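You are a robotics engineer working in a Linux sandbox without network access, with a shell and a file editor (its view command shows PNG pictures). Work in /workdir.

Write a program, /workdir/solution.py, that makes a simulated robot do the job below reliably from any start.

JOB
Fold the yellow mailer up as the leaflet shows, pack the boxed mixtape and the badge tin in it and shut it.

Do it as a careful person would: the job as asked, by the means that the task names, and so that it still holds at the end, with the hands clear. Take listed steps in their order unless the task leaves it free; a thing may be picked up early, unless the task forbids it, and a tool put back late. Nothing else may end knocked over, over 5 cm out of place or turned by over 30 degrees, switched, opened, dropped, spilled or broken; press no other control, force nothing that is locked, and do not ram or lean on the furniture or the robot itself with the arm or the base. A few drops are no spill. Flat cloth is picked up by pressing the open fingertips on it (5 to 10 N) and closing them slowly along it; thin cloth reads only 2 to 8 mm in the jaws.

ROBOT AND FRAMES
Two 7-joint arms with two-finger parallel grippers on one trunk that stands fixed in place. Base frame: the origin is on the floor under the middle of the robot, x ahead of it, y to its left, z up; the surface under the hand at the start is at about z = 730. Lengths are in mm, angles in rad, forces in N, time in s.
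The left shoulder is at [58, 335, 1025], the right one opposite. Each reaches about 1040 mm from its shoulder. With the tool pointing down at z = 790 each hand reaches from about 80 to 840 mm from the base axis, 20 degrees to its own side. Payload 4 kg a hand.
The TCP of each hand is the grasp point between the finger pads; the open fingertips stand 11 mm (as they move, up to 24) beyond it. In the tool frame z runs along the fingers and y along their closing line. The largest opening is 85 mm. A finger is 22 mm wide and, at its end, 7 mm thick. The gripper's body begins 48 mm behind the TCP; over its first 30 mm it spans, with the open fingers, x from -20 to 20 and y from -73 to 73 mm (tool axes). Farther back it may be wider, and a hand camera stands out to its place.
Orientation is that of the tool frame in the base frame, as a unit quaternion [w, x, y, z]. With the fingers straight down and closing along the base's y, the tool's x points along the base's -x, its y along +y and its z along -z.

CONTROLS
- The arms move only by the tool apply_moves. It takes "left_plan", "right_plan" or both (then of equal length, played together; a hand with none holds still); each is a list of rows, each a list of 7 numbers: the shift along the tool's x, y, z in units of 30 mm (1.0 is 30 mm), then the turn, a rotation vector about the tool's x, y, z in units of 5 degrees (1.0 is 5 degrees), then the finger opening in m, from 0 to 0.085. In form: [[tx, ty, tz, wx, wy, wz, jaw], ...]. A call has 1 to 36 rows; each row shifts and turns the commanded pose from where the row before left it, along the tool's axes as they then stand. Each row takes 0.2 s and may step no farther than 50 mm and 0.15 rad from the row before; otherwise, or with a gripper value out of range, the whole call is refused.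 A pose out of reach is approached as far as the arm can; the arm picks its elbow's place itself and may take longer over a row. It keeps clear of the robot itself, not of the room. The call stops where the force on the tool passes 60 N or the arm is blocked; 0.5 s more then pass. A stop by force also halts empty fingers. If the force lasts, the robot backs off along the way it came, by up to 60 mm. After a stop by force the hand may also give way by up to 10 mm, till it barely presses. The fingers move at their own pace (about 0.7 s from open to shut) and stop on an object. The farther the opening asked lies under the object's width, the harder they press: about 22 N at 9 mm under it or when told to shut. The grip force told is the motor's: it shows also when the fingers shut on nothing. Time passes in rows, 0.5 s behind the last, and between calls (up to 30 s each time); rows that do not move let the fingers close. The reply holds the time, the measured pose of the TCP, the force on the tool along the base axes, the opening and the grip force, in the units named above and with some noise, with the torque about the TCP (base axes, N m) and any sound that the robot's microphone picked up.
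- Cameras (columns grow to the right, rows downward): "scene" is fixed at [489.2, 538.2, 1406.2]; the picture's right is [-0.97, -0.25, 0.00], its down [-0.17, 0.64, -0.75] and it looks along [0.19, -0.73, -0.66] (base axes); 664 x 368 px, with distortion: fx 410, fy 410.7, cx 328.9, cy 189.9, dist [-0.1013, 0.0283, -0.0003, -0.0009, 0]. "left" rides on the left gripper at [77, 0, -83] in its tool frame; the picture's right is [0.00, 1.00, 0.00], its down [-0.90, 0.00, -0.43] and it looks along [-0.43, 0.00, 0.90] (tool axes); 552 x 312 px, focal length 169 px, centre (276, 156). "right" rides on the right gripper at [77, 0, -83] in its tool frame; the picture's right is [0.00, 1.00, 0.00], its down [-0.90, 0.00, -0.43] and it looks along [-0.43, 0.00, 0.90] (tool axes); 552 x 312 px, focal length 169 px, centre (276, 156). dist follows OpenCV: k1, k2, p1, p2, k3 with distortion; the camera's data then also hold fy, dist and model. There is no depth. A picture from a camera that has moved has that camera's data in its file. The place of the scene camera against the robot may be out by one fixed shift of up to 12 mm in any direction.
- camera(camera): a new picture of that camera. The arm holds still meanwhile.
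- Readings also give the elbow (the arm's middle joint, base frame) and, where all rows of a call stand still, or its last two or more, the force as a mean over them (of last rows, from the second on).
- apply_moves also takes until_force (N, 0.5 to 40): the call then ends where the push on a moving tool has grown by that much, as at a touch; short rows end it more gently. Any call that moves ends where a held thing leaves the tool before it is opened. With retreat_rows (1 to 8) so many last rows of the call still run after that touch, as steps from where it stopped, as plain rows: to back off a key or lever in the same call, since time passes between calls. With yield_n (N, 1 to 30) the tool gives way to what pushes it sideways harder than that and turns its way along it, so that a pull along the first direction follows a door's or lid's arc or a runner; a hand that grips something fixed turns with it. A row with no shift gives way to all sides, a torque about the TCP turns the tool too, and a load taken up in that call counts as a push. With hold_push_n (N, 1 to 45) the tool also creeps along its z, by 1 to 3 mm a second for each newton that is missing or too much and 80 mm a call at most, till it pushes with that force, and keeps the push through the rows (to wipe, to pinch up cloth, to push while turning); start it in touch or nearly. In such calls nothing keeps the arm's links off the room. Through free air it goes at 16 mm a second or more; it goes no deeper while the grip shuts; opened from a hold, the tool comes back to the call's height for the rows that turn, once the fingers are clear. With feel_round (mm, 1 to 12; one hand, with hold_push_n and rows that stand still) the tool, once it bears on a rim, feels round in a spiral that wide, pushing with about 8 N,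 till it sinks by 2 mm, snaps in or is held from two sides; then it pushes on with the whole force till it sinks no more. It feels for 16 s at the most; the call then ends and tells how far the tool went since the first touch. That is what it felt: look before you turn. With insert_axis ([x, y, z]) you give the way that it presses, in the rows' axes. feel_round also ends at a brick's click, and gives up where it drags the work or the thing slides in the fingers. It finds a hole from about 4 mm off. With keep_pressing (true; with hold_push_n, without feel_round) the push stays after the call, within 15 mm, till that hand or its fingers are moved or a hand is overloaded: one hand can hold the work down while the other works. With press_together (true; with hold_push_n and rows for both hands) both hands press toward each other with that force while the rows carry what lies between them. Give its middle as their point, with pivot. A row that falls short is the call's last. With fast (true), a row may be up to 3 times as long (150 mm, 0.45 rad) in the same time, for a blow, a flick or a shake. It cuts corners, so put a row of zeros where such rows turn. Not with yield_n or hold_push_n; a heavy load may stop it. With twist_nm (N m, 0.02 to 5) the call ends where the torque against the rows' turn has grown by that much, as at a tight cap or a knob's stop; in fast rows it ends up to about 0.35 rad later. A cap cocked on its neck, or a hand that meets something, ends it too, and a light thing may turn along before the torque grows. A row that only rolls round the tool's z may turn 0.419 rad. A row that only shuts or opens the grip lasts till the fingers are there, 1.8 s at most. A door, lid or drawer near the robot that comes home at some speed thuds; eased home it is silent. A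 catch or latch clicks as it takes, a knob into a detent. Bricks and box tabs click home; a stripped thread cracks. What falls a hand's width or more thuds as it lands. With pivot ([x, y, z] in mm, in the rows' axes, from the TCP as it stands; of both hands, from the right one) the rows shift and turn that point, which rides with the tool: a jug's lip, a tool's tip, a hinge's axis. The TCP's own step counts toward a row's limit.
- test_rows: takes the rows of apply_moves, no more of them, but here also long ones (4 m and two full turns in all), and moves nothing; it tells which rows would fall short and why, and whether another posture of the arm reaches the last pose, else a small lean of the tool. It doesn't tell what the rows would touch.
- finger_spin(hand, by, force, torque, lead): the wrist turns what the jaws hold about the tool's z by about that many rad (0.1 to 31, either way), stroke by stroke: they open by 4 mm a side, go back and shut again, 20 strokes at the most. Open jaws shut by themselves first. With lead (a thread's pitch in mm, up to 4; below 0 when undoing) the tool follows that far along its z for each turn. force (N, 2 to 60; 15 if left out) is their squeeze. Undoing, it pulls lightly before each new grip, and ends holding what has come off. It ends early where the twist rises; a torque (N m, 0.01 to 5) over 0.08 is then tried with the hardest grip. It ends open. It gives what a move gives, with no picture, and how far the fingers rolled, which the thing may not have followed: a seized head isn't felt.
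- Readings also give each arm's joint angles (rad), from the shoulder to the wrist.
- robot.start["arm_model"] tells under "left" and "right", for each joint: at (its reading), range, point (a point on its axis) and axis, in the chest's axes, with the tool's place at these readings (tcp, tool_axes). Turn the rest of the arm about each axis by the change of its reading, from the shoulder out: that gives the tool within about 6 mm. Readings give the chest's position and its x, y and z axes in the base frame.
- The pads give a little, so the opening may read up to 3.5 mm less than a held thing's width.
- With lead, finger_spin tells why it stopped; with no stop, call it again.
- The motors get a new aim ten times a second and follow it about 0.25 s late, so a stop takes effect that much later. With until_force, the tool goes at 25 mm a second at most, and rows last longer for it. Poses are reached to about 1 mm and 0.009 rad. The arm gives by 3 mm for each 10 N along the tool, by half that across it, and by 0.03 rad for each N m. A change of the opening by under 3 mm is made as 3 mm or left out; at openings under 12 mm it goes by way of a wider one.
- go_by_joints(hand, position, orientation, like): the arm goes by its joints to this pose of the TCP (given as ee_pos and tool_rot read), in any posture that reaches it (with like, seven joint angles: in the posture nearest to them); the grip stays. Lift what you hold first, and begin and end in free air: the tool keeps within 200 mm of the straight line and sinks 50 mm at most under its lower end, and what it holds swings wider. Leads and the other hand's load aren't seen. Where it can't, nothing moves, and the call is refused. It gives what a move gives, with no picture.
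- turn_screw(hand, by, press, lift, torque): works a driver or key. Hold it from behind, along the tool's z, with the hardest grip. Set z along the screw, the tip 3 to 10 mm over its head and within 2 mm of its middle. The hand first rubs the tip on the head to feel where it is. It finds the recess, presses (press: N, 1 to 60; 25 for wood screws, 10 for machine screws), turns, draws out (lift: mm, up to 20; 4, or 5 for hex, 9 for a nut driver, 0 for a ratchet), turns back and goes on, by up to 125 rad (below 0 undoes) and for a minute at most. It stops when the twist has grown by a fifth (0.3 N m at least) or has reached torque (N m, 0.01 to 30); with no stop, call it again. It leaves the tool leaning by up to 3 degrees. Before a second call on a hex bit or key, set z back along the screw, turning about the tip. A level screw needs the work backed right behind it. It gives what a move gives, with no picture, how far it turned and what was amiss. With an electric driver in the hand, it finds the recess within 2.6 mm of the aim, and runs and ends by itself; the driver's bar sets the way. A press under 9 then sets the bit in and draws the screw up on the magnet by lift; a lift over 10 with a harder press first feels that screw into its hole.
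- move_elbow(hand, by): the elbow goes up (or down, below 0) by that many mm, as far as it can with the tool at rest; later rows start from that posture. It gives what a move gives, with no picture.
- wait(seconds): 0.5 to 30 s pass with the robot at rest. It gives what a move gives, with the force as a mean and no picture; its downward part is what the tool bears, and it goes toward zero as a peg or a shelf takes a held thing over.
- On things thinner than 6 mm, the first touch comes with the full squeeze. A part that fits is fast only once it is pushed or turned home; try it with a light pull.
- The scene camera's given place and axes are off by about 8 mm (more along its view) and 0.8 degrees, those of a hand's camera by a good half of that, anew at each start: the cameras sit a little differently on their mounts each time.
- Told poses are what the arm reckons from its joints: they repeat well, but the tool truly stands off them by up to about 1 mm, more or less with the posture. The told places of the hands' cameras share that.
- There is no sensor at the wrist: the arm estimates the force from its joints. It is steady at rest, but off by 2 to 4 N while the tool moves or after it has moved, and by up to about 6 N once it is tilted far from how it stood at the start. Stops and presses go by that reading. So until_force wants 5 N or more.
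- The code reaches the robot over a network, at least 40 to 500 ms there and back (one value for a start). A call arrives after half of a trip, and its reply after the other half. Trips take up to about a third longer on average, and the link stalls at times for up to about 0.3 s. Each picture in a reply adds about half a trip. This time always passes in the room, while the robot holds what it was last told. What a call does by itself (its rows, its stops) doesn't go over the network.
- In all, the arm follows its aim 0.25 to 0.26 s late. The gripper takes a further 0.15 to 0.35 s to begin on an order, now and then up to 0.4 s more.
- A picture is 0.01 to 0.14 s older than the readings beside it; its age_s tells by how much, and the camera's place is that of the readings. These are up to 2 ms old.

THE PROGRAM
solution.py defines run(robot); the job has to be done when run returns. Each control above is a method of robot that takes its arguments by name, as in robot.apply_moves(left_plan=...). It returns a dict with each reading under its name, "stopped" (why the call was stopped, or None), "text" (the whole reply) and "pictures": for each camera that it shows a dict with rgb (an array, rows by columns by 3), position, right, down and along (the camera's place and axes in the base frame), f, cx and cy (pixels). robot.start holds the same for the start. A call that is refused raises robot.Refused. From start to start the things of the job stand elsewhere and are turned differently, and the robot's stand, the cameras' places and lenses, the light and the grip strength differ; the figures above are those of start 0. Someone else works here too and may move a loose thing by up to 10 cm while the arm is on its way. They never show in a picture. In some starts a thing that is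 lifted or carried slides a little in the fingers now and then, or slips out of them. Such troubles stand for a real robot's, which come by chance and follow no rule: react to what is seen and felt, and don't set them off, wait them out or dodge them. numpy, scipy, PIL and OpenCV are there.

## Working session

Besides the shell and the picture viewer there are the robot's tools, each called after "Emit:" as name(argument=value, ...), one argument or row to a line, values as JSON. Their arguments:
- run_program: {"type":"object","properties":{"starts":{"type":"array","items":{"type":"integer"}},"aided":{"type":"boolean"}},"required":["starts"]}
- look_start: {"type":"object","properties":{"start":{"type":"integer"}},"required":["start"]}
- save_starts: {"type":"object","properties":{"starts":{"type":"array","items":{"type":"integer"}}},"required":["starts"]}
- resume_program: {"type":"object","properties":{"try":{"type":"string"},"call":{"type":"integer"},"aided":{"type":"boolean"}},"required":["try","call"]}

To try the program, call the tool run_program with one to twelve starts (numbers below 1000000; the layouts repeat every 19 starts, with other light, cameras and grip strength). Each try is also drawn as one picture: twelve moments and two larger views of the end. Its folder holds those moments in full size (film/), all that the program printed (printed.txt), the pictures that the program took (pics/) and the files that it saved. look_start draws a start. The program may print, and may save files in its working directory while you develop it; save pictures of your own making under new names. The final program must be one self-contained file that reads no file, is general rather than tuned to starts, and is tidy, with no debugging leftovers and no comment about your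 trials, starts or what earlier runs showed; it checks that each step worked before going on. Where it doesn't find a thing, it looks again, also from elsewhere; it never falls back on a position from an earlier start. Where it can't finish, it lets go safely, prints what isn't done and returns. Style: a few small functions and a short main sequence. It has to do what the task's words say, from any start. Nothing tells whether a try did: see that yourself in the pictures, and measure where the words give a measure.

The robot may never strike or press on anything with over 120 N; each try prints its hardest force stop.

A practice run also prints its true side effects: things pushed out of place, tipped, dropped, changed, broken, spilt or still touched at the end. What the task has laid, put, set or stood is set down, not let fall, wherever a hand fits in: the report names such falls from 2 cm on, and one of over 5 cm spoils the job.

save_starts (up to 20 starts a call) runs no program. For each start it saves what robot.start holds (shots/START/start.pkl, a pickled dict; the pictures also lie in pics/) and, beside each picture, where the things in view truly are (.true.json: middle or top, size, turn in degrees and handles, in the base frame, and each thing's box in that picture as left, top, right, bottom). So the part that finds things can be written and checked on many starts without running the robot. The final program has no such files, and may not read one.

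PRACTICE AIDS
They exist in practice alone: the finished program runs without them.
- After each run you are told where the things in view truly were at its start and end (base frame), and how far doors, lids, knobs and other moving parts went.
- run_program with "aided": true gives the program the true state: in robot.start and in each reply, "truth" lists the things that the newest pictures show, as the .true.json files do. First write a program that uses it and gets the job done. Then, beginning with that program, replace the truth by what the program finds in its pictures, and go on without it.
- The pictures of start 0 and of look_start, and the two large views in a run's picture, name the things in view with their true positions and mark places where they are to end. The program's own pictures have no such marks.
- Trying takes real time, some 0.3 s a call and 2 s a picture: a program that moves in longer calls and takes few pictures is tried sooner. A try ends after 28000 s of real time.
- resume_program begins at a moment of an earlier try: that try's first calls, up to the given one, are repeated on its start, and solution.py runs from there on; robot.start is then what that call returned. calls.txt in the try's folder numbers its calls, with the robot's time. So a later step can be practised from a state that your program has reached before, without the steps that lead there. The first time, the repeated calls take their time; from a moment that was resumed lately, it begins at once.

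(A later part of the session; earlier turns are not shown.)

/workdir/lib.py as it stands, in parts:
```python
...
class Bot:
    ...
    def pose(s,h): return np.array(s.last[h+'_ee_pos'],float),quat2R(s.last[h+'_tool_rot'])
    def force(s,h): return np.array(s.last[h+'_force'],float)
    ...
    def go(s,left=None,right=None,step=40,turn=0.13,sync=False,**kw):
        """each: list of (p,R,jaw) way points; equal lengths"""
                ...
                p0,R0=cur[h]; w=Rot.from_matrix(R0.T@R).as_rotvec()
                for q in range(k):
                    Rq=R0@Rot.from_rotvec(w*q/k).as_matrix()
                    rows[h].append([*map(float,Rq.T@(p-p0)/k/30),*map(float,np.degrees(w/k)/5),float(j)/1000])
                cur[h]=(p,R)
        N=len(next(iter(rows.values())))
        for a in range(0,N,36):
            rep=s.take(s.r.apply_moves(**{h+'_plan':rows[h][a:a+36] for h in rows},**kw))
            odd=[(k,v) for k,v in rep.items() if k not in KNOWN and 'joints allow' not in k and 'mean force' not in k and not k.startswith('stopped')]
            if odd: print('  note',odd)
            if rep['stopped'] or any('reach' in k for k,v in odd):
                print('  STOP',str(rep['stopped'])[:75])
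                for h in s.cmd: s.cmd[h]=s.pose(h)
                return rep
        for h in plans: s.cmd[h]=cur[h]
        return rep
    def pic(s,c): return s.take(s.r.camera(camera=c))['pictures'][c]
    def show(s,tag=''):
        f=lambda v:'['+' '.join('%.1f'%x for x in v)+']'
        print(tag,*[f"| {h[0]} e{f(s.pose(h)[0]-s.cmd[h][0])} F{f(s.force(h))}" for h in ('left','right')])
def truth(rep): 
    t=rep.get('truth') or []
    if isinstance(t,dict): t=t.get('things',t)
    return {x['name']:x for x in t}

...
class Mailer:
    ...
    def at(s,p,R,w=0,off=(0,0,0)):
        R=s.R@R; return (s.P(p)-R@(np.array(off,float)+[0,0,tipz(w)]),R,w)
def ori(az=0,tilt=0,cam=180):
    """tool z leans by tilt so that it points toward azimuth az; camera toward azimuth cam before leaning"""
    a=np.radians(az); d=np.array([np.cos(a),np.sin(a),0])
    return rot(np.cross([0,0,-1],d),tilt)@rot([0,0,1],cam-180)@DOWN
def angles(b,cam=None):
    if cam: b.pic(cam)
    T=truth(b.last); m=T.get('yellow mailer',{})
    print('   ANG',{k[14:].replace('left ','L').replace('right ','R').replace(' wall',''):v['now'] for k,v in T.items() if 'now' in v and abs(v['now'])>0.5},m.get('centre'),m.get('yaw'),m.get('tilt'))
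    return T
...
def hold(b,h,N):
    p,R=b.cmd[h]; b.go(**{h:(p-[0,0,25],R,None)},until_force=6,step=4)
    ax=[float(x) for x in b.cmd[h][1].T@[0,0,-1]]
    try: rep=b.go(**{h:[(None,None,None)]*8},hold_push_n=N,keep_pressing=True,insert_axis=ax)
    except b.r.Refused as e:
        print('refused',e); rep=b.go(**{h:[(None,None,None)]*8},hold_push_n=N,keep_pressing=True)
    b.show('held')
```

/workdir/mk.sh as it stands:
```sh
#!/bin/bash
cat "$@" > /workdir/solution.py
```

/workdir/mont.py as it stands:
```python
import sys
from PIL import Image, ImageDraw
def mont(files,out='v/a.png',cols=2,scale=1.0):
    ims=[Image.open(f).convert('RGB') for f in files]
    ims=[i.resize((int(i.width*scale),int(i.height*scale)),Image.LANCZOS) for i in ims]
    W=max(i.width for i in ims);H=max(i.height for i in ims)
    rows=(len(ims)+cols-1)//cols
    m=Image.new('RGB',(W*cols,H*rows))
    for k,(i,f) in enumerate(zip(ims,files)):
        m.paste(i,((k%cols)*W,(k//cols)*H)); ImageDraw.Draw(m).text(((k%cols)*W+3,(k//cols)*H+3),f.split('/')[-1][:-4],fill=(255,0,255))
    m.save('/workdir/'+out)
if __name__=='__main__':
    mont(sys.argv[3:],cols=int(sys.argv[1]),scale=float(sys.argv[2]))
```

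Emit:
resume_program(
  try="runs/003_start4",
  call=29,
  aided=true,
)

```text
start 4: the program ran to its end; ended at 66 s after 19 calls; force stops 0; side effects: tape mailer is still touched; picture: runs/007_start4/film.png
truly, at the start (base frame, mm): yellow mailer middle [619.0, -1.0, 731.0], turned -93.0 degrees; boxed mixtape middle [876.0, 204.0, 764.0], turned -106.0 degrees; yellow mailer inside top [623.0, -2.0, 733.0], turned -93.0 degrees; badge tin middle [735.0, -231.0, 740.0], turned -75.0 degrees; yellow mailer left front ear middle [549.0, 125.0, 731.0], turned to -0.0 degrees (shut 90.0, open 0.0); yellow mailer right front ear middle [538.0, -120.0, 731.0], turned to -0.0 degrees (shut 90.0, open 0.0); yellow mailer left inner wall middle [627.0, 182.0, 731.0], turned to 0.0 degrees (shut 90.0, open 0.0); yellow mailer left wall top middle [626.0, 154.0, 731.0], turned to 0.0 degrees (shut 90.0, open 0.0); yellow mailer right inner wall middle [610.0, -184.0, 731.0], turned to 0.0 degrees (shut 90.0, open 0.0); yellow mailer left outer wall middle [624.0, 127.0, 731.0], turned to 0.0 degrees (shut 90.0, open 0.0); yellow mailer right wall top middle [612.0, -157.0, 731.0], turned to 0.0 degrees (shut 90.0, open 0.0); yellow mailer right outer wall middle [613.0, -129.0, 731.0], turned to 0.0 degrees (shut 90.0, open 0.0); yellow mailer front wall middle [542.0, 2.0, 731.0], turned to 0.0 degrees (shut 90.0, open 0.0); yellow mailer left back ear middle [700.0, 118.0, 731.0], turned to 0.0 degrees (shut 90.0, open 0.0); yellow mailer right back ear middle [689.0, -127.0, 731.0], turned to 0.0 degrees (shut 90.0, open 0.0); yellow mailer back wall middle [696.0, -5.0, 731.0], turned to -0.0 degrees (shut 90.0, open 0.0)
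truly, at the end (base frame, mm): yellow mailer middle [623.0, -3.0, 731.0], turned -92.0 degrees; boxed mixtape middle [876.0, 204.0, 764.0], turned -106.0 degrees; yellow mailer inside top [627.0, -3.0, 733.0], turned -92.0 degrees; badge tin middle [735.0, -231.0, 740.0], turned -75.0 degrees; yellow mailer back wall middle [700.0, -6.0, 732.0], turned to 0.1 degrees (shut 90.0, open 0.0); yellow mailer front wall middle [546.0, 0.0, 732.0], turned to 0.5 degrees (shut 90.0, open 0.0); yellow mailer left outer wall middle [628.0, 125.0, 732.0], turned to 0.8 degrees (shut 90.0, open 0.0); yellow mailer right front ear middle [542.0, -122.0, 732.0], turned to 0.0 degrees (shut 90.0, open 0.0); yellow mailer right outer wall middle [618.0, -131.0, 731.0], turned to 0.0 degrees (shut 90.0, open 0.0); yellow mailer lid middle [775.0, -9.0, 732.0], turned to -0.1 degrees (shut 90.0, open 0.0); yellow mailer right back ear middle [694.0, -128.0, 732.0], turned to 0.1 degrees (shut 90.0, open 0.0); yellow mailer left front ear middle [552.0, 123.0, 732.0], turned to 0.0 degrees (shut 90.0, open 0.0); yellow mailer left wall top middle [629.0, 153.0, 732.0], turned to -0.0 degrees (shut 90.0, open 0.0); yellow mailer right wall top middle [617.0, -159.0, 732.0], turned to -0.0 degrees (shut 90.0, open 0.0); yellow mailer left lid wing middle [781.0, 100.0, 732.0], turned to -0.0 degrees (shut 90.0, open 0.0); yellow mailer left inner wall middle [630.0, 180.0, 733.0], turned to -0.0 degrees (shut 90.0, open 0.0)
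truly, parts that move: yellow mailer left front ear turns from 90 (shut) to 0 (open) degrees: -0 at the start, -0 to -0 on the way, 0 at the end; yellow mailer right front ear turns from 90 (shut) to 0 (open) degrees: -0 at the start, -0 to -0 on the way, 0 at the end; yellow mailer left inner wall turns from 90 (shut) to 0 (open) degrees: 0 at the start, 0 to 0 on the way, -0 at the end; yellow mailer left wall top turns from 90 (shut) to 0 (open) degrees: 0 at the start, 0 to 0 on the way, -0 at the end; yellow mailer right inner wall turns from 90 (shut) to 0 (open) degrees: 0 at the start, 0 to 0 on the way, 0 at the end; yellow mailer left outer wall turns from 90 (shut) to 0 (open) degrees: 0 at the start, 0 to 0.8 on the way, 0.8 at the end; yellow mailer right wall top turns from 90 (shut) to 0 (open) degrees: 0 at the start, 0 to 0 on the way, -0 at the end; yellow mailer right outer wall turns from 90 (shut) to 0 (open) degrees: 0 at the start, 0 to 0 on the way, 0 at the end
  STOP stopped in row 5 (left hand): the force on the tool changed by as much as w
  note [('left_still pressing with', 25)]
held | l e[0.6 -0.4 -0.7] F[-5.2 3.9 24.6] | r e[-0.4 0.0 0.4] F[-0.1 -1.7 0.4]
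  note [('left_still pressing with', 25)]
  note [('left_still pressing with', 25)]
  STOP stopped in row 7 (right hand): the force on the tool changed by as much as 
touch | l e[0.0 0.0 0.0] F[-2.9 3.2 24.1] | r e[0.0 0.0 0.0] F[-2.4 -0.1 0.6]
-111.28289620567008
  note [('left_still pressing with', 25)]
 | l e[0.0 0.0 0.1] F[-2.6 3.0 23.5] | r e[-5.5 0.3 0.4] F[-8.8 -2.9 4.4]
  note [('left_still pressing with', 25)]
10 | l e[1.0 -0.4 0.1] F[-4.0 2.8 24.0] | r e[-4.8 -0.2 -2.3] F[-6.4 -1.5 -2.6]
   ANG {'front': 5.0, 'Louter': 0.7} [623.0, -3.0, 731.0] -92.0 0
  note [('left_still pressing with', 25)]
20 | l e[1.2 -0.5 0.1] F[-2.3 2.0 23.6] | r e[-1.0 0.2 -0.5] F[0.5 -0.1 -1.2]
   ANG {'Louter': 0.8} [623.0, -3.0, 731.0] -92.0 0
  note [('left_still pressing with', 25)]
30 | l e[1.1 -0.5 0.0] F[-2.4 2.1 23.8] | r e[-0.8 0.6 0.7] F[-0.1 -1.4 -1.1]
   ANG {'Louter': 0.8} [623.0, -3.0, 731.0] -92.0 0
  note [('left_still pressing with', 25)]
45 | l e[1.0 -0.5 0.0] F[-2.5 2.0 23.7] | r e[-1.1 0.1 0.1] F[-1.4 -0.4 -1.1]
   ANG {'Louter': 0.8} [623.0, -3.0, 731.0] -92.0 0
  note [('left_still pressing with', 25)]
   ANG {'Louter': 0.8} [623.0, -3.0, 731.0] -92.0 0
   ANG {'Louter': 0.8} [623.0, -3.0, 731.0] -92.0 0
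```

```bash
cd /workdir; sed -i "s/and 'mean force' not in k/and 'mean force' not in k and 'still pressing' not in k/" lib.py; cat >> lib.py <<'E'
def tmailer(b,cam=None):
    if cam: b.pic(cam)
    T=truth(b.last); m=T['yellow mailer']; c=np.array(m['centre']); a=m['yaw']+90
    return Mailer(c,a)
E
cat > e3.py <<'E'
def run(robot):
    b=Bot(robot); M=Mailer((620,-2.5),-2.3)
    RL=ori(-90,40,cam=270); RR=ori(0,55,cam=180); Y=-35
    b.go(left=M.at((20,50,20),RL,30),right=M.at((-220,Y,30),RR))
    b.go(left=M.at((15,20,18),RL,30)); hold(b,'left',10)
    p,R=b.pose('left'); ax=[float(x) for x in R.T@[0,0,-1]]
    b.go(left=(p+[-55,0,0],R,None),step=8,sync=True,hold_push_n=10,insert_axis=ax); b.show('drag'); angles(b,'left')
    b.go(left=[(None,None,None)]*8,hold_push_n=25,keep_pressing=True,insert_axis=ax,sync=True); M=tmailer(b,'left')
    def tip(th,r=38):
        t=np.radians(th); return M.at((-52.5-r*np.cos(t)-1.5*np.sin(t),Y,1.5+r*np.sin(t)-1.5*np.cos(t)),RR,0,(-11,0,0))
    b.go(right=M.at((-130,Y,-15),RR));b.go(right=tip(-10)); b.show('free')
    def back(th):
        b.go(right=[tip(a) for a in np.linspace(th,-10,5)]); angles(b,'left')
    for th in (5,10,20,30,45,60):
        b.go(right=[tip(a) for a in np.linspace(-10,th,5)]); b.show(th); angles(b,'left'); back(th)
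    b.pic('right')
E
./mk.sh lib.py e3.py
```

```text
(no output)
```

Emit:
resume_program(
  try="runs/003_start4",
  call=29,
  aided=true,
)

```text
start 4: the program ran to its end; ended at 75 s after 35 calls; force stops 0; side effects: tape mailer is still touched; tape mailer front is still touched; picture: runs/008_start4/film.png
truly, at the start (base frame, mm): yellow mailer middle [619.0, -1.0, 731.0], turned -93.0 degrees; boxed mixtape middle [876.0, 204.0, 764.0], turned -106.0 degrees; yellow mailer inside top [623.0, -2.0, 733.0], turned -93.0 degrees; badge tin middle [735.0, -231.0, 740.0], turned -75.0 degrees; yellow mailer left front ear middle [549.0, 125.0, 731.0], turned to -0.0 degrees (shut 90.0, open 0.0); yellow mailer right front ear middle [538.0, -120.0, 731.0], turned to -0.0 degrees (shut 90.0, open 0.0); yellow mailer left inner wall middle [627.0, 182.0, 731.0], turned to 0.0 degrees (shut 90.0, open 0.0); yellow mailer left wall top middle [626.0, 154.0, 731.0], turned to 0.0 degrees (shut 90.0, open 0.0); yellow mailer right inner wall middle [610.0, -184.0, 731.0], turned to 0.0 degrees (shut 90.0, open 0.0); yellow mailer left outer wall middle [624.0, 127.0, 731.0], turned to 0.0 degrees (shut 90.0, open 0.0); yellow mailer right wall top middle [612.0, -157.0, 731.0], turned to 0.0 degrees (shut 90.0, open 0.0); yellow mailer right outer wall middle [613.0, -129.0, 731.0], turned to 0.0 degrees (shut 90.0, open 0.0); yellow mailer front wall middle [542.0, 2.0, 731.0], turned to 0.0 degrees (shut 90.0, open 0.0); yellow mailer left back ear middle [700.0, 118.0, 731.0], turned to 0.0 degrees (shut 90.0, open 0.0); yellow mailer right back ear middle [689.0, -127.0, 731.0], turned to 0.0 degrees (shut 90.0, open 0.0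); yellow mailer back wall middle [696.0, -5.0, 731.0], turned to -0.0 degrees (shut 90.0, open 0.0)
truly, at the end (base frame, mm): yellow mailer middle [594.0, -4.0, 731.0], turned -91.0 degrees; boxed mixtape middle [876.0, 204.0, 764.0], turned -106.0 degrees; yellow mailer inside top [598.0, -4.0, 733.0], turned -91.0 degrees; badge tin middle [735.0, -231.0, 740.0], turned -75.0 degrees; yellow mailer front wall middle [517.0, -3.0, 731.0], turned to -0.0 degrees (shut 90.0, open 0.0); yellow mailer left outer wall middle [596.0, 124.0, 732.0], turned to 0.0 degrees (shut 90.0, open 0.0); yellow mailer back wall middle [671.0, -5.0, 731.0], turned to 0.0 degrees (shut 90.0, open 0.0); yellow mailer right front ear middle [517.0, -126.0, 732.0], turned to 0.1 degrees (shut 90.0, open 0.0); yellow mailer left front ear middle [520.0, 119.0, 732.0], turned to 0.1 degrees (shut 90.0, open 0.0); yellow mailer left back ear middle [671.0, 117.0, 732.0], turned to 0.0 degrees (shut 90.0, open 0.0); yellow mailer right outer wall middle [593.0, -132.0, 732.0], turned to 0.1 degrees (shut 90.0, open 0.0); yellow mailer right wall top middle [592.0, -160.0, 732.0], turned to -0.0 degrees (shut 90.0, open 0.0); yellow mailer lid middle [747.0, -6.0, 732.0], turned to -0.0 degrees (shut 90.0, open 0.0); yellow mailer left lid wing middle [749.0, 103.0, 732.0], turned to 0.0 degrees (shut 90.0, open 0.0); yellow mailer right back ear middle [668.0, -128.0, 731.0], turned to 0.0 degrees (shut 90.0, open 0.0); yellow mailer right inner wall middle [592.0, -188.0, 732.0], turned to -0.0 degrees (shut 90.0, open 0.0)
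truly, parts that move: yellow mailer left front ear turns from 90 (shut) to 0 (open) degrees: -0 at the start, -0 to 0.1 on the way, 0.1 at the end; yellow mailer right front ear turns from 90 (shut) to 0 (open) degrees: -0 at the start, -0 to 0.1 on the way, 0.1 at the end; yellow mailer left inner wall turns from 90 (shut) to 0 (open) degrees: 0 at the start, 0 to 0 on the way, -0 at the end; yellow mailer left wall top turns from 90 (shut) to 0 (open) degrees: 0 at the start, 0 to 0 on the way, -0 at the end; yellow mailer right inner wall turns from 90 (shut) to 0 (open) degrees: 0 at the start, 0 to 0 on the way, -0 at the end; yellow mailer left outer wall turns from 90 (shut) to 0 (open) degrees: 0 at the start, 0 to 0 on the way, 0 at the end; yellow mailer right wall top turns from 90 (shut) to 0 (open) degrees: 0 at the start, 0 to 0 on the way, -0 at the end; yellow mailer right outer wall turns from 90 (shut) to 0 (open) degrees: 0 at the start, 0 to 0.1 on the way, 0.1 at the end
  STOP stopped in row 5 (left hand): the force on the tool changed by as much as w
held | l e[0.3 -0.2 -0.3] F[-1.0 2.8 9.1] | r e[-0.1 0.0 0.0] F[-0.2 -0.6 -1.2]
drag | l e[4.0 -0.1 -0.3] F[5.1 0.3 9.8] | r e[-0.1 0.0 0.0] F[-0.2 -1.4 -0.9]
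   ANG {} [594.0, -4.0, 731.0] -91.0 0
free | l e[-0.1 0.0 -0.4] F[0.8 4.2 26.0] | r e[-18.4 0.2 0.7] F[-35.1 -6.7 8.6]
5 | l e[0.0 -0.1 -0.4] F[0.5 4.1 25.9] | r e[-17.2 0.4 -8.7] F[-27.4 -4.3 -4.4]
   ANG {} [594.0, -4.0, 731.0] -91.0 0
   ANG {} [594.0, -4.0, 731.0] -91.0 0
10 | l e[0.1 -0.1 -0.4] F[0.6 4.1 25.9] | r e[-17.9 0.4 -11.8] F[-23.6 -3.9 -7.6]
   ANG {} [594.0, -4.0, 731.0] -91.0 0
   ANG {} [594.0, -4.0, 731.0] -91.0 0
20 | l e[0.2 -0.1 -0.4] F[0.6 4.0 26.0] | r e[-18.6 0.3 -17.7] F[-18.4 -3.5 -10.0]
   ANG {} [594.0, -4.0, 731.0] -91.0 0
   ANG {} [594.0, -4.0, 731.0] -91.0 0
30 | l e[0.2 -0.2 -0.4] F[0.6 4.0 26.1] | r e[-21.5 1.2 -20.9] F[-17.0 -3.5 -10.7]
   ANG {} [594.0, -4.0, 731.0] -91.0 0
   ANG {} [594.0, -4.0, 731.0] -91.0 0
  note [('stops so far', 1)]
  STOP stopped in row 5 (right hand): the arm was blocked (hand on something outsi
45 | l e[0.0 0.0 0.0] F[0.4 4.0 26.3] | r e[0.0 0.0 0.0] F[-1.9 -0.9 3.4]
   ANG {} [594.0, -4.0, 731.0] -91.0 0
  note [('stops so far', 1)]
   ANG {} [594.0, -4.0, 731.0] -91.0 0
  note [('stops so far', 1)]
60 | l e[0.0 0.0 0.0] F[0.4 4.0 26.4] | r e[-0.4 -0.9 -2.9] F[-0.7 -1.9 -1.3]
   ANG {} [594.0, -4.0, 731.0] -91.0 0
  note [('stops so far', 1)]
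   ANG {} [594.0, -4.0, 731.0] -91.0 0
```

```bash
cd /workdir; cat > e3.py <<'E'
def run(robot):
    b=Bot(robot); M=Mailer((620,-2.5),-2.3)
    RL=ori(-90,40,cam=270); RR=ori(cam=180); Y=-25
    b.go(left=M.at((20,50,20),RL,30),right=M.at((-120,Y,5),RR))
    b.go(left=M.at((15,-10,18),RL,30)); hold(b,'left',35)
    b.go(right=M.at((-118,Y,0.3),RR))
    x0=-112.5
    def arc(th,d):
        t=np.radians(th); r=49-d; return M.at((x0+49-r*np.cos(t),Y,0.3+r*np.sin(t)),RR)
    b.go(right=arc(0,12),step=4); b.show()
    for th in (10,20,30,45):
        b.go(right=[arc(th-5,12),arc(th,12)]); b.show(th); angles(b,'left')
    b.pic('right')
    b.go(right=M.at((-135,Y,35),RR)); angles(b,'left')
    robot.wait(seconds=10); angles(b,'left')
E
./mk.sh lib.py e3.py
```

```text
(no output)
```

Emit:
resume_program(
  try="runs/003_start4",
  call=29,
  aided=true,
)

```text
start 4: the program ran to its end; ended at 65 s after 19 calls; force stops 0; side effects: tape mailer is still touched; picture: runs/009_start4/film.png
truly, at the start (base frame, mm): yellow mailer middle [619.0, -1.0, 731.0], turned -93.0 degrees; boxed mixtape middle [876.0, 204.0, 764.0], turned -106.0 degrees; yellow mailer inside top [623.0, -2.0, 733.0], turned -93.0 degrees; badge tin middle [735.0, -231.0, 740.0], turned -75.0 degrees; yellow mailer left front ear middle [549.0, 125.0, 731.0], turned to -0.0 degrees (shut 90.0, open 0.0); yellow mailer right front ear middle [538.0, -120.0, 731.0], turned to -0.0 degrees (shut 90.0, open 0.0); yellow mailer left inner wall middle [627.0, 182.0, 731.0], turned to 0.0 degrees (shut 90.0, open 0.0); yellow mailer left wall top middle [626.0, 154.0, 731.0], turned to 0.0 degrees (shut 90.0, open 0.0); yellow mailer right inner wall middle [610.0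, -184.0, 731.0], turned to 0.0 degrees (shut 90.0, open 0.0); yellow mailer left outer wall middle [624.0, 127.0, 731.0], turned to 0.0 degrees (shut 90.0, open 0.0); yellow mailer right wall top middle [612.0, -157.0, 731.0], turned to 0.0 degrees (shut 90.0, open 0.0); yellow mailer right outer wall middle [613.0, -129.0, 731.0], turned to 0.0 degrees (shut 90.0, open 0.0); yellow mailer front wall middle [542.0, 2.0, 731.0], turned to 0.0 degrees (shut 90.0, open 0.0); yellow mailer left back ear middle [700.0, 118.0, 731.0], turned to 0.0 degrees (shut 90.0, open 0.0); yellow mailer right back ear middle [689.0, -127.0, 731.0], turned to 0.0 degrees (shut 90.0, open 0.0); yellow mailer back wall middle [696.0, -5.0, 731.0], turned to -0.0 degrees (shut 90.0, open 0.0)
truly, at the end (base frame, mm): yellow mailer middle [625.0, -4.0, 731.0], turned -92.0 degrees; boxed mixtape middle [876.0, 204.0, 764.0], turned -106.0 degrees; yellow mailer inside top [629.0, -4.0, 733.0], turned -92.0 degrees; badge tin middle [735.0, -231.0, 740.0], turned -75.0 degrees; yellow mailer back wall middle [703.0, -7.0, 732.0], turned to 0.2 degrees (shut 90.0, open 0.0); yellow mailer front wall middle [549.0, -1.0, 731.0], turned to 0.0 degrees (shut 90.0, open 0.0); yellow mailer left outer wall middle [630.0, 124.0, 732.0], turned to 0.9 degrees (shut 90.0, open 0.0); yellow mailer right front ear middle [545.0, -123.0, 732.0], turned to 0.0 degrees (shut 90.0, open 0.0); yellow mailer right outer wall middle [621.0, -132.0, 731.0], turned to 0.0 degrees (shut 90.0, open 0.0); yellow mailer lid middle [778.0, -10.0, 732.0], turned to -0.2 degrees (shut 90.0, open 0.0); yellow mailer right back ear middle [696.0, -129.0, 732.0], turned to 0.1 degrees (shut 90.0, open 0.0); yellow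 mailer left front ear middle [555.0, 122.0, 732.0], turned to 0.0 degrees (shut 90.0, open 0.0); yellow mailer left wall top middle [632.0, 152.0, 732.0], turned to -0.0 degrees (shut 90.0, open 0.0); yellow mailer right wall top middle [619.0, -160.0, 732.0], turned to -0.0 degrees (shut 90.0, open 0.0); yellow mailer left lid wing middle [783.0, 100.0, 732.0], turned to -0.0 degrees (shut 90.0, open 0.0); yellow mailer left inner wall middle [633.0, 179.0, 733.0], turned to -0.0 degrees (shut 90.0, open 0.0)
truly, parts that move: yellow mailer left front ear turns from 90 (shut) to 0 (open) degrees: -0 at the start, -0 to -0 on the way, 0 at the end; yellow mailer right front ear turns from 90 (shut) to 0 (open) degrees: -0 at the start, -0 to -0 on the way, 0 at the end; yellow mailer left inner wall turns from 90 (shut) to 0 (open) degrees: 0 at the start, 0 to 0 on the way, -0 at the end; yellow mailer left wall top turns from 90 (shut) to 0 (open) degrees: 0 at the start, 0 to 0 on the way, -0 at the end; yellow mailer right inner wall turns from 90 (shut) to 0 (open) degrees: 0 at the start, 0 to 0 on the way, 0 at the end; yellow mailer left outer wall turns from 90 (shut) to 0 (open) degrees: 0 at the start, 0 to 0.9 on the way, 0.9 at the end; yellow mailer right wall top turns from 90 (shut) to 0 (open) degrees: 0 at the start, 0 to 0 on the way, -0 at the end; yellow mailer right outer wall turns from 90 (shut) to 0 (open) degrees: 0 at the start, 0 to 0 on the way, 0 at the end
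  STOP stopped in row 5 (left hand): the force on the tool changed by as much as w
held | l e[1.2 -0.1 -0.9] F[-8.5 9.1 35.5] | r e[-0.5 0.1 0.4] F[-0.2 -1.1 0.3]
 | l e[4.1 -0.7 -0.6] F[-2.6 6.2 33.0] | r e[-8.5 0.4 -0.4] F[-13.6 -2.2 3.4]
10 | l e[4.9 -0.9 -0.6] F[-2.9 6.1 33.5] | r e[-7.4 -0.1 -3.3] F[-10.5 -2.0 -3.3]
   ANG {'front': 4.2, 'Louter': 0.9} [625.0, -3.0, 731.0] -92.0 0
20 | l e[5.4 -1.1 -0.7] F[-2.2 5.1 32.9] | r e[-7.8 -0.3 -3.9] F[-10.8 -0.3 -3.0]
   ANG {'front': 9.6, 'Louter': 0.9} [625.0, -4.0, 731.0] -92.0 0
30 | l e[6.0 -1.1 -0.7] F[-2.2 4.8 33.2] | r e[-0.5 0.5 -0.1] F[0.5 0.0 -0.3]
   ANG {'Louter': 0.9} [625.0, -4.0, 731.0] -92.0 0
45 | l e[5.9 -1.1 -0.7] F[-2.2 4.8 33.3] | r e[-0.2 0.1 0.2] F[-0.1 -1.2 -1.2]
   ANG {'Louter': 0.9} [625.0, -4.0, 731.0] -92.0 0
   ANG {'Louter': 0.9} [625.0, -4.0, 731.0] -92.0 0
   ANG {'Louter': 0.9} [625.0, -4.0, 731.0] -92.0 0
```

```bash
cd /workdir; sed -i "s/and 'mean force' not in k/and 'mean force' not in k and 'so far' not in k/" lib.py; cat > e3.py <<'E'
def run(robot):
    b=Bot(robot); M=Mailer((620,-2.5),-2.3)
    RL=ori(-90,40,cam=270); RR=ori(0,55,cam=180); Y=-35
    b.go(left=M.at((20,50,20),RL,30),right=M.at((-220,Y,30),RR))
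    for i in range(5):
        b.go(left=[(b.pose('left')[0]+[0,0,15],None,None),M.at((5,20,18),RL,30)],sync=True); hold(b,'left',6)
        p,R=b.pose('left'); ax=[float(x) for x in R.T@[0,0,-1]]
        b.go(left=(p+[-min(40,M.c[0]-555),0,0],R,None),step=15,sync=True,hold_push_n=6,insert_axis=ax); b.show('drag'); angles(b,'left'); M=tmailer(b)
        if M.c[0]<560: break
    b.go(left=[(b.pose('left')[0]+[0,0,15],None,None),M.at((5,20,18),RL,30)],sync=True); hold(b,'left',25); M=tmailer(b,'left')
    def tip(th,r=30):
        t=np.radians(th); return M.at((-52.5-r*np.cos(t)-1.5*np.sin(t),Y,1.5+r*np.sin(t)-1.5*np.cos(t)),RR,0,(-11,0,0))
    b.go(right=M.at((-130,Y,-25),RR));b.go(right=tip(-20)); b.show('free')
    def back(th):
        b.go(right=[tip(a) for a in np.linspace(th,-15,5)]); angles(b,'left')
    for th in (5,10,20,30,45,60):
        b.go(right=[tip(a) for a in np.linspace(-15,th,5)]); b.show(th); angles(b,'left'); back(th)
    b.pic('right')
E
./mk.sh lib.py e3.py
```

```text
(no output)
```

Emit:
resume_program(
  try="runs/003_start4",
  call=29,
  aided=true,
)

```text
start 4: the program ran to its end; ended at 99 s after 57 calls; force stops 0; side effects: tape mailer is still touched; picture: runs/010_start4/film.png
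truly, at the start (base frame, mm): yellow mailer middle [619.0, -1.0, 731.0], turned -93.0 degrees; boxed mixtape middle [876.0, 204.0, 764.0], turned -106.0 degrees; yellow mailer inside top [623.0, -2.0, 733.0], turned -93.0 degrees; badge tin middle [735.0, -231.0, 740.0], turned -75.0 degrees; yellow mailer left front ear middle [549.0, 125.0, 731.0], turned to -0.0 degrees (shut 90.0, open 0.0); yellow mailer right front ear middle [538.0, -120.0, 731.0], turned to -0.0 degrees (shut 90.0, open 0.0); yellow mailer left inner wall middle [627.0, 182.0, 731.0], turned to 0.0 degrees (shut 90.0, open 0.0); yellow mailer left wall top middle [626.0, 154.0, 731.0], turned to 0.0 degrees (shut 90.0, open 0.0); yellow mailer right inner wall middle [610.0, -184.0, 731.0], turned to 0.0 degrees (shut 90.0, open 0.0); yellow mailer left outer wall middle [624.0, 127.0, 731.0], turned to 0.0 degrees (shut 90.0, open 0.0); yellow mailer right wall top middle [612.0, -157.0, 731.0], turned to 0.0 degrees (shut 90.0, open 0.0); yellow mailer right outer wall middle [613.0, -129.0, 731.0], turned to 0.0 degrees (shut 90.0, open 0.0); yellow mailer front wall middle [542.0, 2.0, 731.0], turned to 0.0 degrees (shut 90.0, open 0.0); yellow mailer left back ear middle [700.0, 118.0, 731.0], turned to 0.0 degrees (shut 90.0, open 0.0); yellow mailer right back ear middle [689.0, -127.0, 731.0], turned to 0.0 degrees (shut 90.0, open 0.0); yellow mailer back wall middle [696.0, -5.0, 731.0], turned to -0.0 degrees (shut 90.0, open 0.0)
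truly, at the end (base frame, mm): yellow mailer middle [563.0, -8.0, 731.0], turned -86.0 degrees; boxed mixtape middle [876.0, 204.0, 764.0], turned -106.0 degrees; yellow mailer inside top [567.0, -7.0, 733.0], turned -86.0 degrees; badge tin middle [735.0, -231.0, 740.0], turned -75.0 degrees; yellow mailer front wall middle [488.0, -13.0, 739.0], turned to 18.5 degrees (shut 90.0, open 0.0); yellow mailer back wall middle [640.0, -2.0, 732.0], turned to 0.0 degrees (shut 90.0, open 0.0); yellow mailer left outer wall middle [554.0, 120.0, 731.0], turned to 0.0 degrees (shut 90.0, open 0.0); yellow mailer right front ear middle [497.0, -135.0, 739.0], turned to 0.0 degrees (shut 90.0, open 0.0); yellow mailer left back ear middle [630.0, 120.0, 732.0], turned to 0.0 degrees (shut 90.0, open 0.0); yellow mailer left front ear middle [481.0, 109.0, 739.0], turned to 0.0 degrees (shut 90.0, open 0.0); yellow mailer right outer wall middle [572.0, -135.0, 732.0], turned to 0.1 degrees (shut 90.0, open 0.0); yellow mailer left inner wall middle [551.0, 175.0, 732.0], turned to -0.0 degrees (shut 90.0, open 0.0); yellow mailer lid middle [715.0, 3.0, 732.0], turned to -0.0 degrees (shut 90.0, open 0.0); yellow mailer right wall top middle [574.0, -163.0, 732.0], turned to -0.0 degrees (shut 90.0, open 0.0); yellow mailer left lid wing middle [709.0, 112.0, 732.0], turned to 0.0 degrees (shut 90.0, open 0.0); yellow mailer right back ear middle [647.0, -125.0, 732.0], turned to 0.0 degrees (shut 90.0, open 0.0)
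truly, parts that move: yellow mailer left front ear turns from 90 (shut) to 0 (open) degrees: -0 at the start, -0 to -0 on the way, 0 at the end; yellow mailer right front ear turns from 90 (shut) to 0 (open) degrees: -0 at the start, -0 to -0 on the way, 0 at the end; yellow mailer left inner wall turns from 90 (shut) to 0 (open) degrees: 0 at the start, 0 to 0 on the way, -0 at the end; yellow mailer left wall top turns from 90 (shut) to 0 (open) degrees: 0 at the start, 0 to 0 on the way, -0 at the end; yellow mailer right inner wall turns from 90 (shut) to 0 (open) degrees: 0 at the start, 0 to 0 on the way, -0 at the end; yellow mailer left outer wall turns from 90 (shut) to 0 (open) degrees: 0 at the start, 0 to 0 on the way, 0 at the end; yellow mailer right wall top turns from 90 (shut) to 0 (open) degrees: 0 at the start, 0 to 0 on the way, -0 at the end; yellow mailer right outer wall turns from 90 (shut) to 0 (open) degrees: 0 at the start, 0 to 0.2 on the way, 0.1 at the end
ANG {} [605.0, -3.0, 731.0] -91.0 0
  STOP stopped in row 4 (left hand): the force on the tool changed by as much as w
held | l e[-0.1 0.0 -0.4] F[1.1 0.4 5.5] | r e[-0.1 0.0 0.0] F[-1.2 0.0 -1.2]
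drag | l e[2.4 -0.4 0.4] F[4.2 0.4 7.0] | r e[0.0 0.0 0.0] F[-1.2 0.1 -1.1]
   ANG {} [586.0, -4.0, 731.0] -90.0 0
  STOP stopped in row 4 (left hand): the force on the tool changed by as much as w
held | l e[-0.3 -0.2 -0.4] F[0.5 1.4 5.8] | r e[0.0 0.0 0.0] F[-1.8 -0.2 -1.4]
drag | l e[0.9 0.7 0.3] F[3.6 1.2 4.4] | r e[0.0 0.0 0.0] F[-1.9 -0.1 -1.3]
   ANG {} [570.0, -5.0, 731.0] -88.0 0
  STOP stopped in row 4 (left hand): the force on the tool changed by as much as w
held | l e[0.3 -0.1 -0.4] F[-0.9 0.6 6.1] | r e[-0.1 0.0 0.0] F[-1.9 -0.1 -1.4]
drag | l e[2.0 -0.1 0.1] F[3.2 -0.9 4.0] | r e[0.0 -0.1 0.0] F[-2.3 -0.1 -1.5]
   ANG {} [563.0, -6.0, 731.0] -88.0 0
  STOP stopped in row 4 (left hand): the force on the tool changed by as much as w
held | l e[-0.1 0.0 -0.3] F[0.4 0.8 5.6] | r e[0.0 0.0 0.0] F[-2.0 -0.1 -1.2]
drag | l e[1.5 0.0 0.1] F[3.7 -1.4 5.7] | r e[0.0 -0.1 0.0] F[-2.1 -0.1 -1.5]
   ANG {} [559.0, -6.0, 731.0] -88.0 0
  STOP stopped in row 4 (left hand): the force on the tool changed by as much as w
held | l e[0.8 -0.3 -0.9] F[-3.0 4.2 24.1] | r e[-0.3 0.0 0.2] F[-2.0 0.0 -1.5]
free | l e[1.0 -0.3 -0.9] F[-2.9 3.8 23.8] | r e[-0.8 -0.3 -0.4] F[-4.2 -2.3 -2.0]
5 | l e[1.1 -0.4 -0.9] F[-2.9 3.8 23.9] | r e[-0.4 -0.4 -1.2] F[-1.8 -1.9 -8.1]
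   ANG {'front': 14.4} [560.0, -7.0, 731.0] -88.0 0
   ANG {'front': 7.3} [560.0, -7.0, 731.0] -87.0 0
10 | l e[1.4 -0.5 -0.9] F[-2.4 3.3 23.7] | r e[-0.1 -0.1 -1.5] F[-1.9 -2.9 -8.1]
   ANG {'front': 17.1} [560.0, -7.0, 731.0] -87.0 0
   ANG {'front': 6.5} [560.0, -7.0, 731.0] -87.0 0
20 | l e[1.4 -0.5 -0.9] F[-2.4 3.2 23.5] | r e[-0.3 -0.5 -1.4] F[-1.4 -3.2 -7.9]
   ANG {'front': 22.7} [560.0, -7.0, 731.0] -87.0 0
   ANG {'front': 7.9} [560.0, -7.0, 731.0] -87.0 0
30 | l e[1.5 -0.6 -0.9] F[-2.3 3.1 23.6] | r e[-0.7 -0.1 -1.6] F[-1.4 -0.9 -6.8]
   ANG {'front': 28.3} [560.0, -7.0, 731.0] -87.0 0
   ANG {'front': 10.8} [561.0, -7.0, 731.0] -87.0 0
45 | l e[2.1 -1.1 -0.8] F[-2.0 3.4 24.1] | r e[-1.1 -0.6 -2.2] F[-3.5 -2.2 -9.2]
   ANG {'front': 35.8} [561.0, -7.0, 731.0] -87.0 0
   ANG {'front': 14.9} [561.0, -7.0, 731.0] -87.0 0
60 | l e[3.3 -1.9 -0.9] F[-0.1 1.4 22.8] | r e[-3.1 -1.4 -3.4] F[-5.4 -3.8 -9.1]
   ANG {'front': 42.7} [563.0, -8.0, 731.0] -86.0 0
   ANG {'front': 18.5} [563.0, -8.0, 731.0] -86.0 0
```

```bash
cd /workdir; cat > e3.py <<'E'
def run(robot):
    b=Bot(robot); M=tmailer(b,'left')
    RL=ori(-90,45,cam=270); RR=ori(cam=180); Y=-35
    b.go(left=[(b.pose('left')[0]+[0,0,15],None,None),M.at((22,10,18),RL,12)],right=M.at((-150,Y,-5),RR),sync=True); hold(b,'left',35); M=tmailer(b,'left')
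    def tip(th):
        t=np.radians(th)
        if th<=90: return M.at((-52.5-49*np.cos(t)-1.5-11,Y,49*np.sin(t)-15),RR)
        return M.at((-52.5-35*np.cos(t)-1.5*np.sin(t)-11,Y,1.5+35*np.sin(t)-1.5*np.cos(t)),RR)
    def a(): return truth(b.pic('left') and b.last).get('yellow mailer front wall',{}).get('now')
    b.go(right=tip(10))
    for th in (60,75,90,90,110,135,135,155,175):
        b.go(right=[tip(x) for x in np.linspace(10,th,12)]); b.show(th); a1=a()
        b.go(right=[tip(x) for x in np.linspace(th,10,12)]); a2=a(); print('   ',a1,a2)
        if th==90:
            robot.wait(seconds=20); print('later',a())
        M=tmailer(b)
    b.go(right=[tip(x) for x in np.linspace(10,175,12)]);robot.wait(seconds=30); a1=a()
    b.go(right=[tip(x) for x in np.linspace(175,10,12)]); print(a1,a()); robot.wait(seconds=30); print(a())
E
./mk.sh lib.py e3.py
```

```text
(no output)
```

Emit:
resume_program(
  try="runs/010_start4",
  call=86,
  aided=true,
)

```text
start 4: the program ran to its end; ended at 273 s after 53 calls; force stops 0; side effects: tape mailer is still touched; tape mailer front is still touched; picture: runs/011_start4/film.png
truly, at the start (base frame, mm): yellow mailer middle [619.0, -1.0, 731.0], turned -93.0 degrees; boxed mixtape middle [876.0, 204.0, 764.0], turned -106.0 degrees; yellow mailer inside top [623.0, -2.0, 733.0], turned -93.0 degrees; badge tin middle [735.0, -231.0, 740.0], turned -75.0 degrees; yellow mailer left front ear middle [549.0, 125.0, 731.0], turned to -0.0 degrees (shut 90.0, open 0.0); yellow mailer right front ear middle [538.0, -120.0, 731.0], turned to -0.0 degrees (shut 90.0, open 0.0); yellow mailer left inner wall middle [627.0, 182.0, 731.0], turned to 0.0 degrees (shut 90.0, open 0.0); yellow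 mailer left wall top middle [626.0, 154.0, 731.0], turned to 0.0 degrees (shut 90.0, open 0.0); yellow mailer right inner wall middle [610.0, -184.0, 731.0], turned to 0.0 degrees (shut 90.0, open 0.0); yellow mailer left outer wall middle [624.0, 127.0, 731.0], turned to 0.0 degrees (shut 90.0, open 0.0); yellow mailer right wall top middle [612.0, -157.0, 731.0], turned to 0.0 degrees (shut 90.0, open 0.0); yellow mailer right outer wall middle [613.0, -129.0, 731.0], turned to 0.0 degrees (shut 90.0, open 0.0); yellow mailer front wall middle [542.0, 2.0, 731.0], turned to 0.0 degrees (shut 90.0, open 0.0); yellow mailer left back ear middle [700.0, 118.0, 731.0], turned to 0.0 degrees (shut 90.0, open 0.0); yellow mailer right back ear middle [689.0, -127.0, 731.0], turned to 0.0 degrees (shut 90.0, open 0.0); yellow mailer back wall middle [696.0, -5.0, 731.0], turned to -0.0 degrees (shut 90.0, open 0.0)
truly, at the end (base frame, mm): yellow mailer middle [587.0, -9.0, 731.0], turned -78.0 degrees; boxed mixtape middle [876.0, 204.0, 764.0], turned -106.0 degrees; yellow mailer inside top [591.0, -8.0, 733.0], turned -78.0 degrees; badge tin middle [735.0, -231.0, 740.0], turned -75.0 degrees; yellow mailer front wall middle [555.0, -16.0, 746.0], turned to 144.4 degrees (shut 90.0, open 0.0); yellow mailer back wall middle [662.0, 8.0, 732.0], turned to 0.1 degrees (shut 90.0, open 0.0); yellow mailer left front ear middle [520.0, 95.0, 758.0], turned to -44.4 degrees (shut 90.0, open 0.0); yellow mailer left outer wall middle [559.0, 116.0, 732.0], turned to 0.1 degrees (shut 90.0, open 0.0); yellow mailer right front ear middle [570.0, -132.0, 758.0], turned to -44.4 degrees (shut 90.0, open 0.0); yellow mailer left wall top middle [553.0, 143.0, 732.0], turned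 to -0.0 degrees (shut 90.0, open 0.0); yellow mailer right outer wall middle [614.0, -134.0, 732.0], turned to 0.3 degrees (shut 90.0, open 0.0); yellow mailer lid middle [736.0, 24.0, 732.0], turned to -0.1 degrees (shut 90.0, open 0.0); yellow mailer left inner wall middle [547.0, 170.0, 732.0], turned to -0.0 degrees (shut 90.0, open 0.0); yellow mailer left lid wing middle [713.0, 131.0, 732.0], turned to 0.1 degrees (shut 90.0, open 0.0); yellow mailer right wall top middle [621.0, -161.0, 732.0], turned to -0.0 degrees (shut 90.0, open 0.0); yellow mailer right back ear middle [687.0, -112.0, 732.0], turned to 0.0 degrees (shut 90.0, open 0.0)
truly, parts that move: yellow mailer left front ear turns from 90 (shut) to 0 (open) degrees: -0 at the start, -77.4 to -0 on the way, -44.4 at the end; yellow mailer right front ear turns from 90 (shut) to 0 (open) degrees: -0 at the start, -77.4 to -0 on the way, -44.4 at the end; yellow mailer left inner wall turns from 90 (shut) to 0 (open) degrees: 0 at the start, 0 to 0 on the way, -0 at the end; yellow mailer left wall top turns from 90 (shut) to 0 (open) degrees: 0 at the start, 0 to 0 on the way, -0 at the end; yellow mailer right inner wall turns from 90 (shut) to 0 (open) degrees: 0 at the start, 0 to 0 on the way, -0 at the end; yellow mailer left outer wall turns from 90 (shut) to 0 (open) degrees: 0 at the start, 0 to 0.2 on the way, 0.1 at the end; yellow mailer right wall top turns from 90 (shut) to 0 (open) degrees: 0 at the start, 0 to 0 on the way, -0 at the end; yellow mailer right outer wall turns from 90 (shut) to 0 (open) degrees: 0 at the start, 0 to 0.8 on the way, 0.3 at the end
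  STOP stopped in row 2 (left hand): the force on the tool changed by as much as w
held | l e[2.9 -1.3 -1.4] F[-2.9 2.9 31.7] | r e[-0.4 0.1 0.3] F[-0.6 -1.3 -0.7]
60 | l e[3.2 -1.5 -1.5] F[-2.6 4.0 33.9] | r e[-5.6 -0.8 1.3] F[-11.4 -4.0 2.2]
    50.8 23.0
75 | l e[3.4 -1.5 -1.5] F[-1.1 2.9 33.3] | r e[-3.1 0.5 2.0] F[-7.1 -0.3 3.0]
    70.4 33.7
90 | l e[3.4 -1.6 -1.5] F[-1.1 2.9 33.5] | r e[-3.3 0.0 1.2] F[-5.2 -0.8 1.6]
    86.9 42.6
later 42.6
90 | l e[3.4 -1.7 -1.6] F[-1.3 2.9 33.6] | r e[-1.8 0.1 0.8] F[-5.5 -1.6 1.0]
    88.4 45.2
later 45.2
110 | l e[3.6 -1.9 -1.7] F[-1.0 2.6 33.1] | r e[-3.7 0.0 0.4] F[-7.5 -1.7 -0.2]
    103.9 51.8
135 | l e[6.6 -0.6 -1.5] F[3.2 2.3 33.9] | r e[-6.5 0.1 6.1] F[-14.9 -4.7 13.6]
    112.5 57.9
135 | l e[8.7 -0.1 -1.5] F[6.6 1.6 33.8] | r e[-6.6 -0.2 4.9] F[-16.4 -5.1 12.6]
    114.6 61.6
155 | l e[12.3 2.0 -1.3] F[11.1 2.1 32.4] | r e[-6.7 -0.3 12.1] F[-21.5 -8.9 25.2]
    124.2 121.2
175 | l e[11.5 2.5 -1.6] F[9.2 4.8 37.2] | r e[-3.1 0.1 15.4] F[-14.5 -8.4 28.2]
    146.6 143.7
160.4 144.4
144.4
```

```bash
cd /workdir/runs/011_start4/pics; ls *.png | tr '\n' ' '; python3 /workdir/mont.py 3 1 $(ls *left.png | tail -12 | awk 'NR%2==0')
```

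```text
105_right.png 106_left.png 111_left.png 115_left.png 118_left.png 120_left.png 123_left.png 125_left.png 127_left.png 130_left.png 132_left.png 134_left.png 137_left.png 139_left.png 141_left.png 144_left.png 146_left.png 148_left.png 151_left.png 153_left.png 155_left.png 157_left.png 160_left.png 164_left.png 166_left.png 169_left.png 
```

View /workdir/v/a.png

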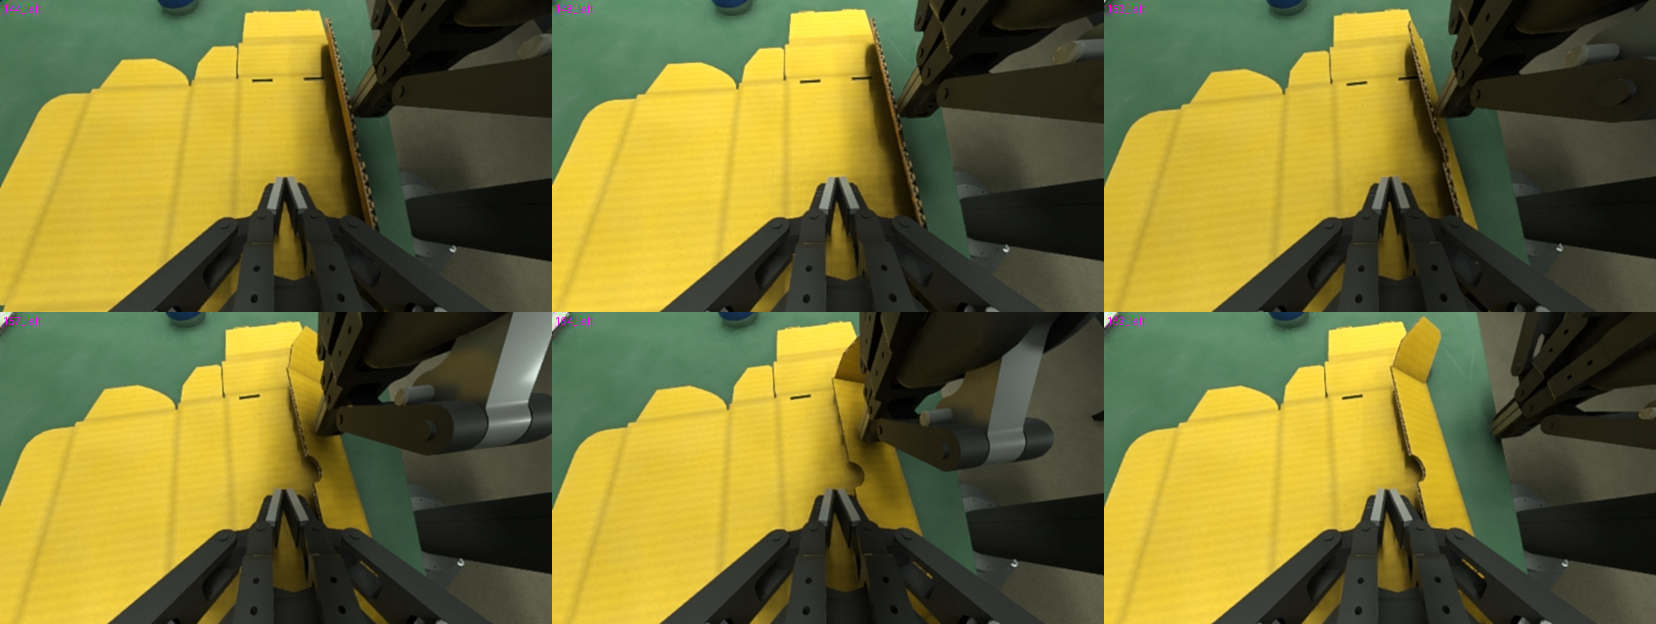

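```bash
cd /workdir; cat > e3.py <<'E'
def run(robot):
    b=Bot(robot); M=tmailer(b,'left')
    RL=ori(-90,45,cam=270); RR=ori(cam=180); Y=-35
    b.go(left=[(b.pose('left')[0]+[0,0,15],None,None),M.at((35,10,18),RL,0)],right=M.at((-150,Y,-5),RR),sync=True); hold(b,'left',35); M=tmailer(b,'left')
    def tip(th):
        t=np.radians(th)
        if th<=90: return M.at((-52.5-49*np.cos(t)-1.5-11,Y,49*np.sin(t)-15),RR)
        return M.at((-52.5-42*np.cos(t)-1.5*np.sin(t)-11,Y,1.5+42*np.sin(t)-1.5*np.cos(t)),RR)
    def a():
        T=truth(b.pic('left') and b.last); return [T.get('yellow mailer '+k,{}).get('now') for k in ('front wall','right front ear')]
    b.go(right=tip(10)); b.go(right=[tip(x) for x in np.linspace(10,45,5)])
    for th,w,n in ((95,0,0),(95,5,0),(95,30,0),(95,90,0),(95,0,5),(95,0,10),(105,0,0),(112,0,0),(120,0,0),(128,0,0)):
        for i in range(n): b.go(right=[tip(x) for x in (60,80,th,th,80,60,35,35)])
        b.go(right=[tip(x) for x in np.linspace(45,th,6)]); 
        for k in range(0,w,30): robot.wait(seconds=min(w,30))
        a1=a(); f=b.force('right')
        b.go(right=[tip(x) for x in np.linspace(th,35,6)]); a2=a(); print('   ',th,w,n,a1,a2,f)
        M=tmailer(b)
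E
./mk.sh lib.py e3.py
```

```text
(no output)
```

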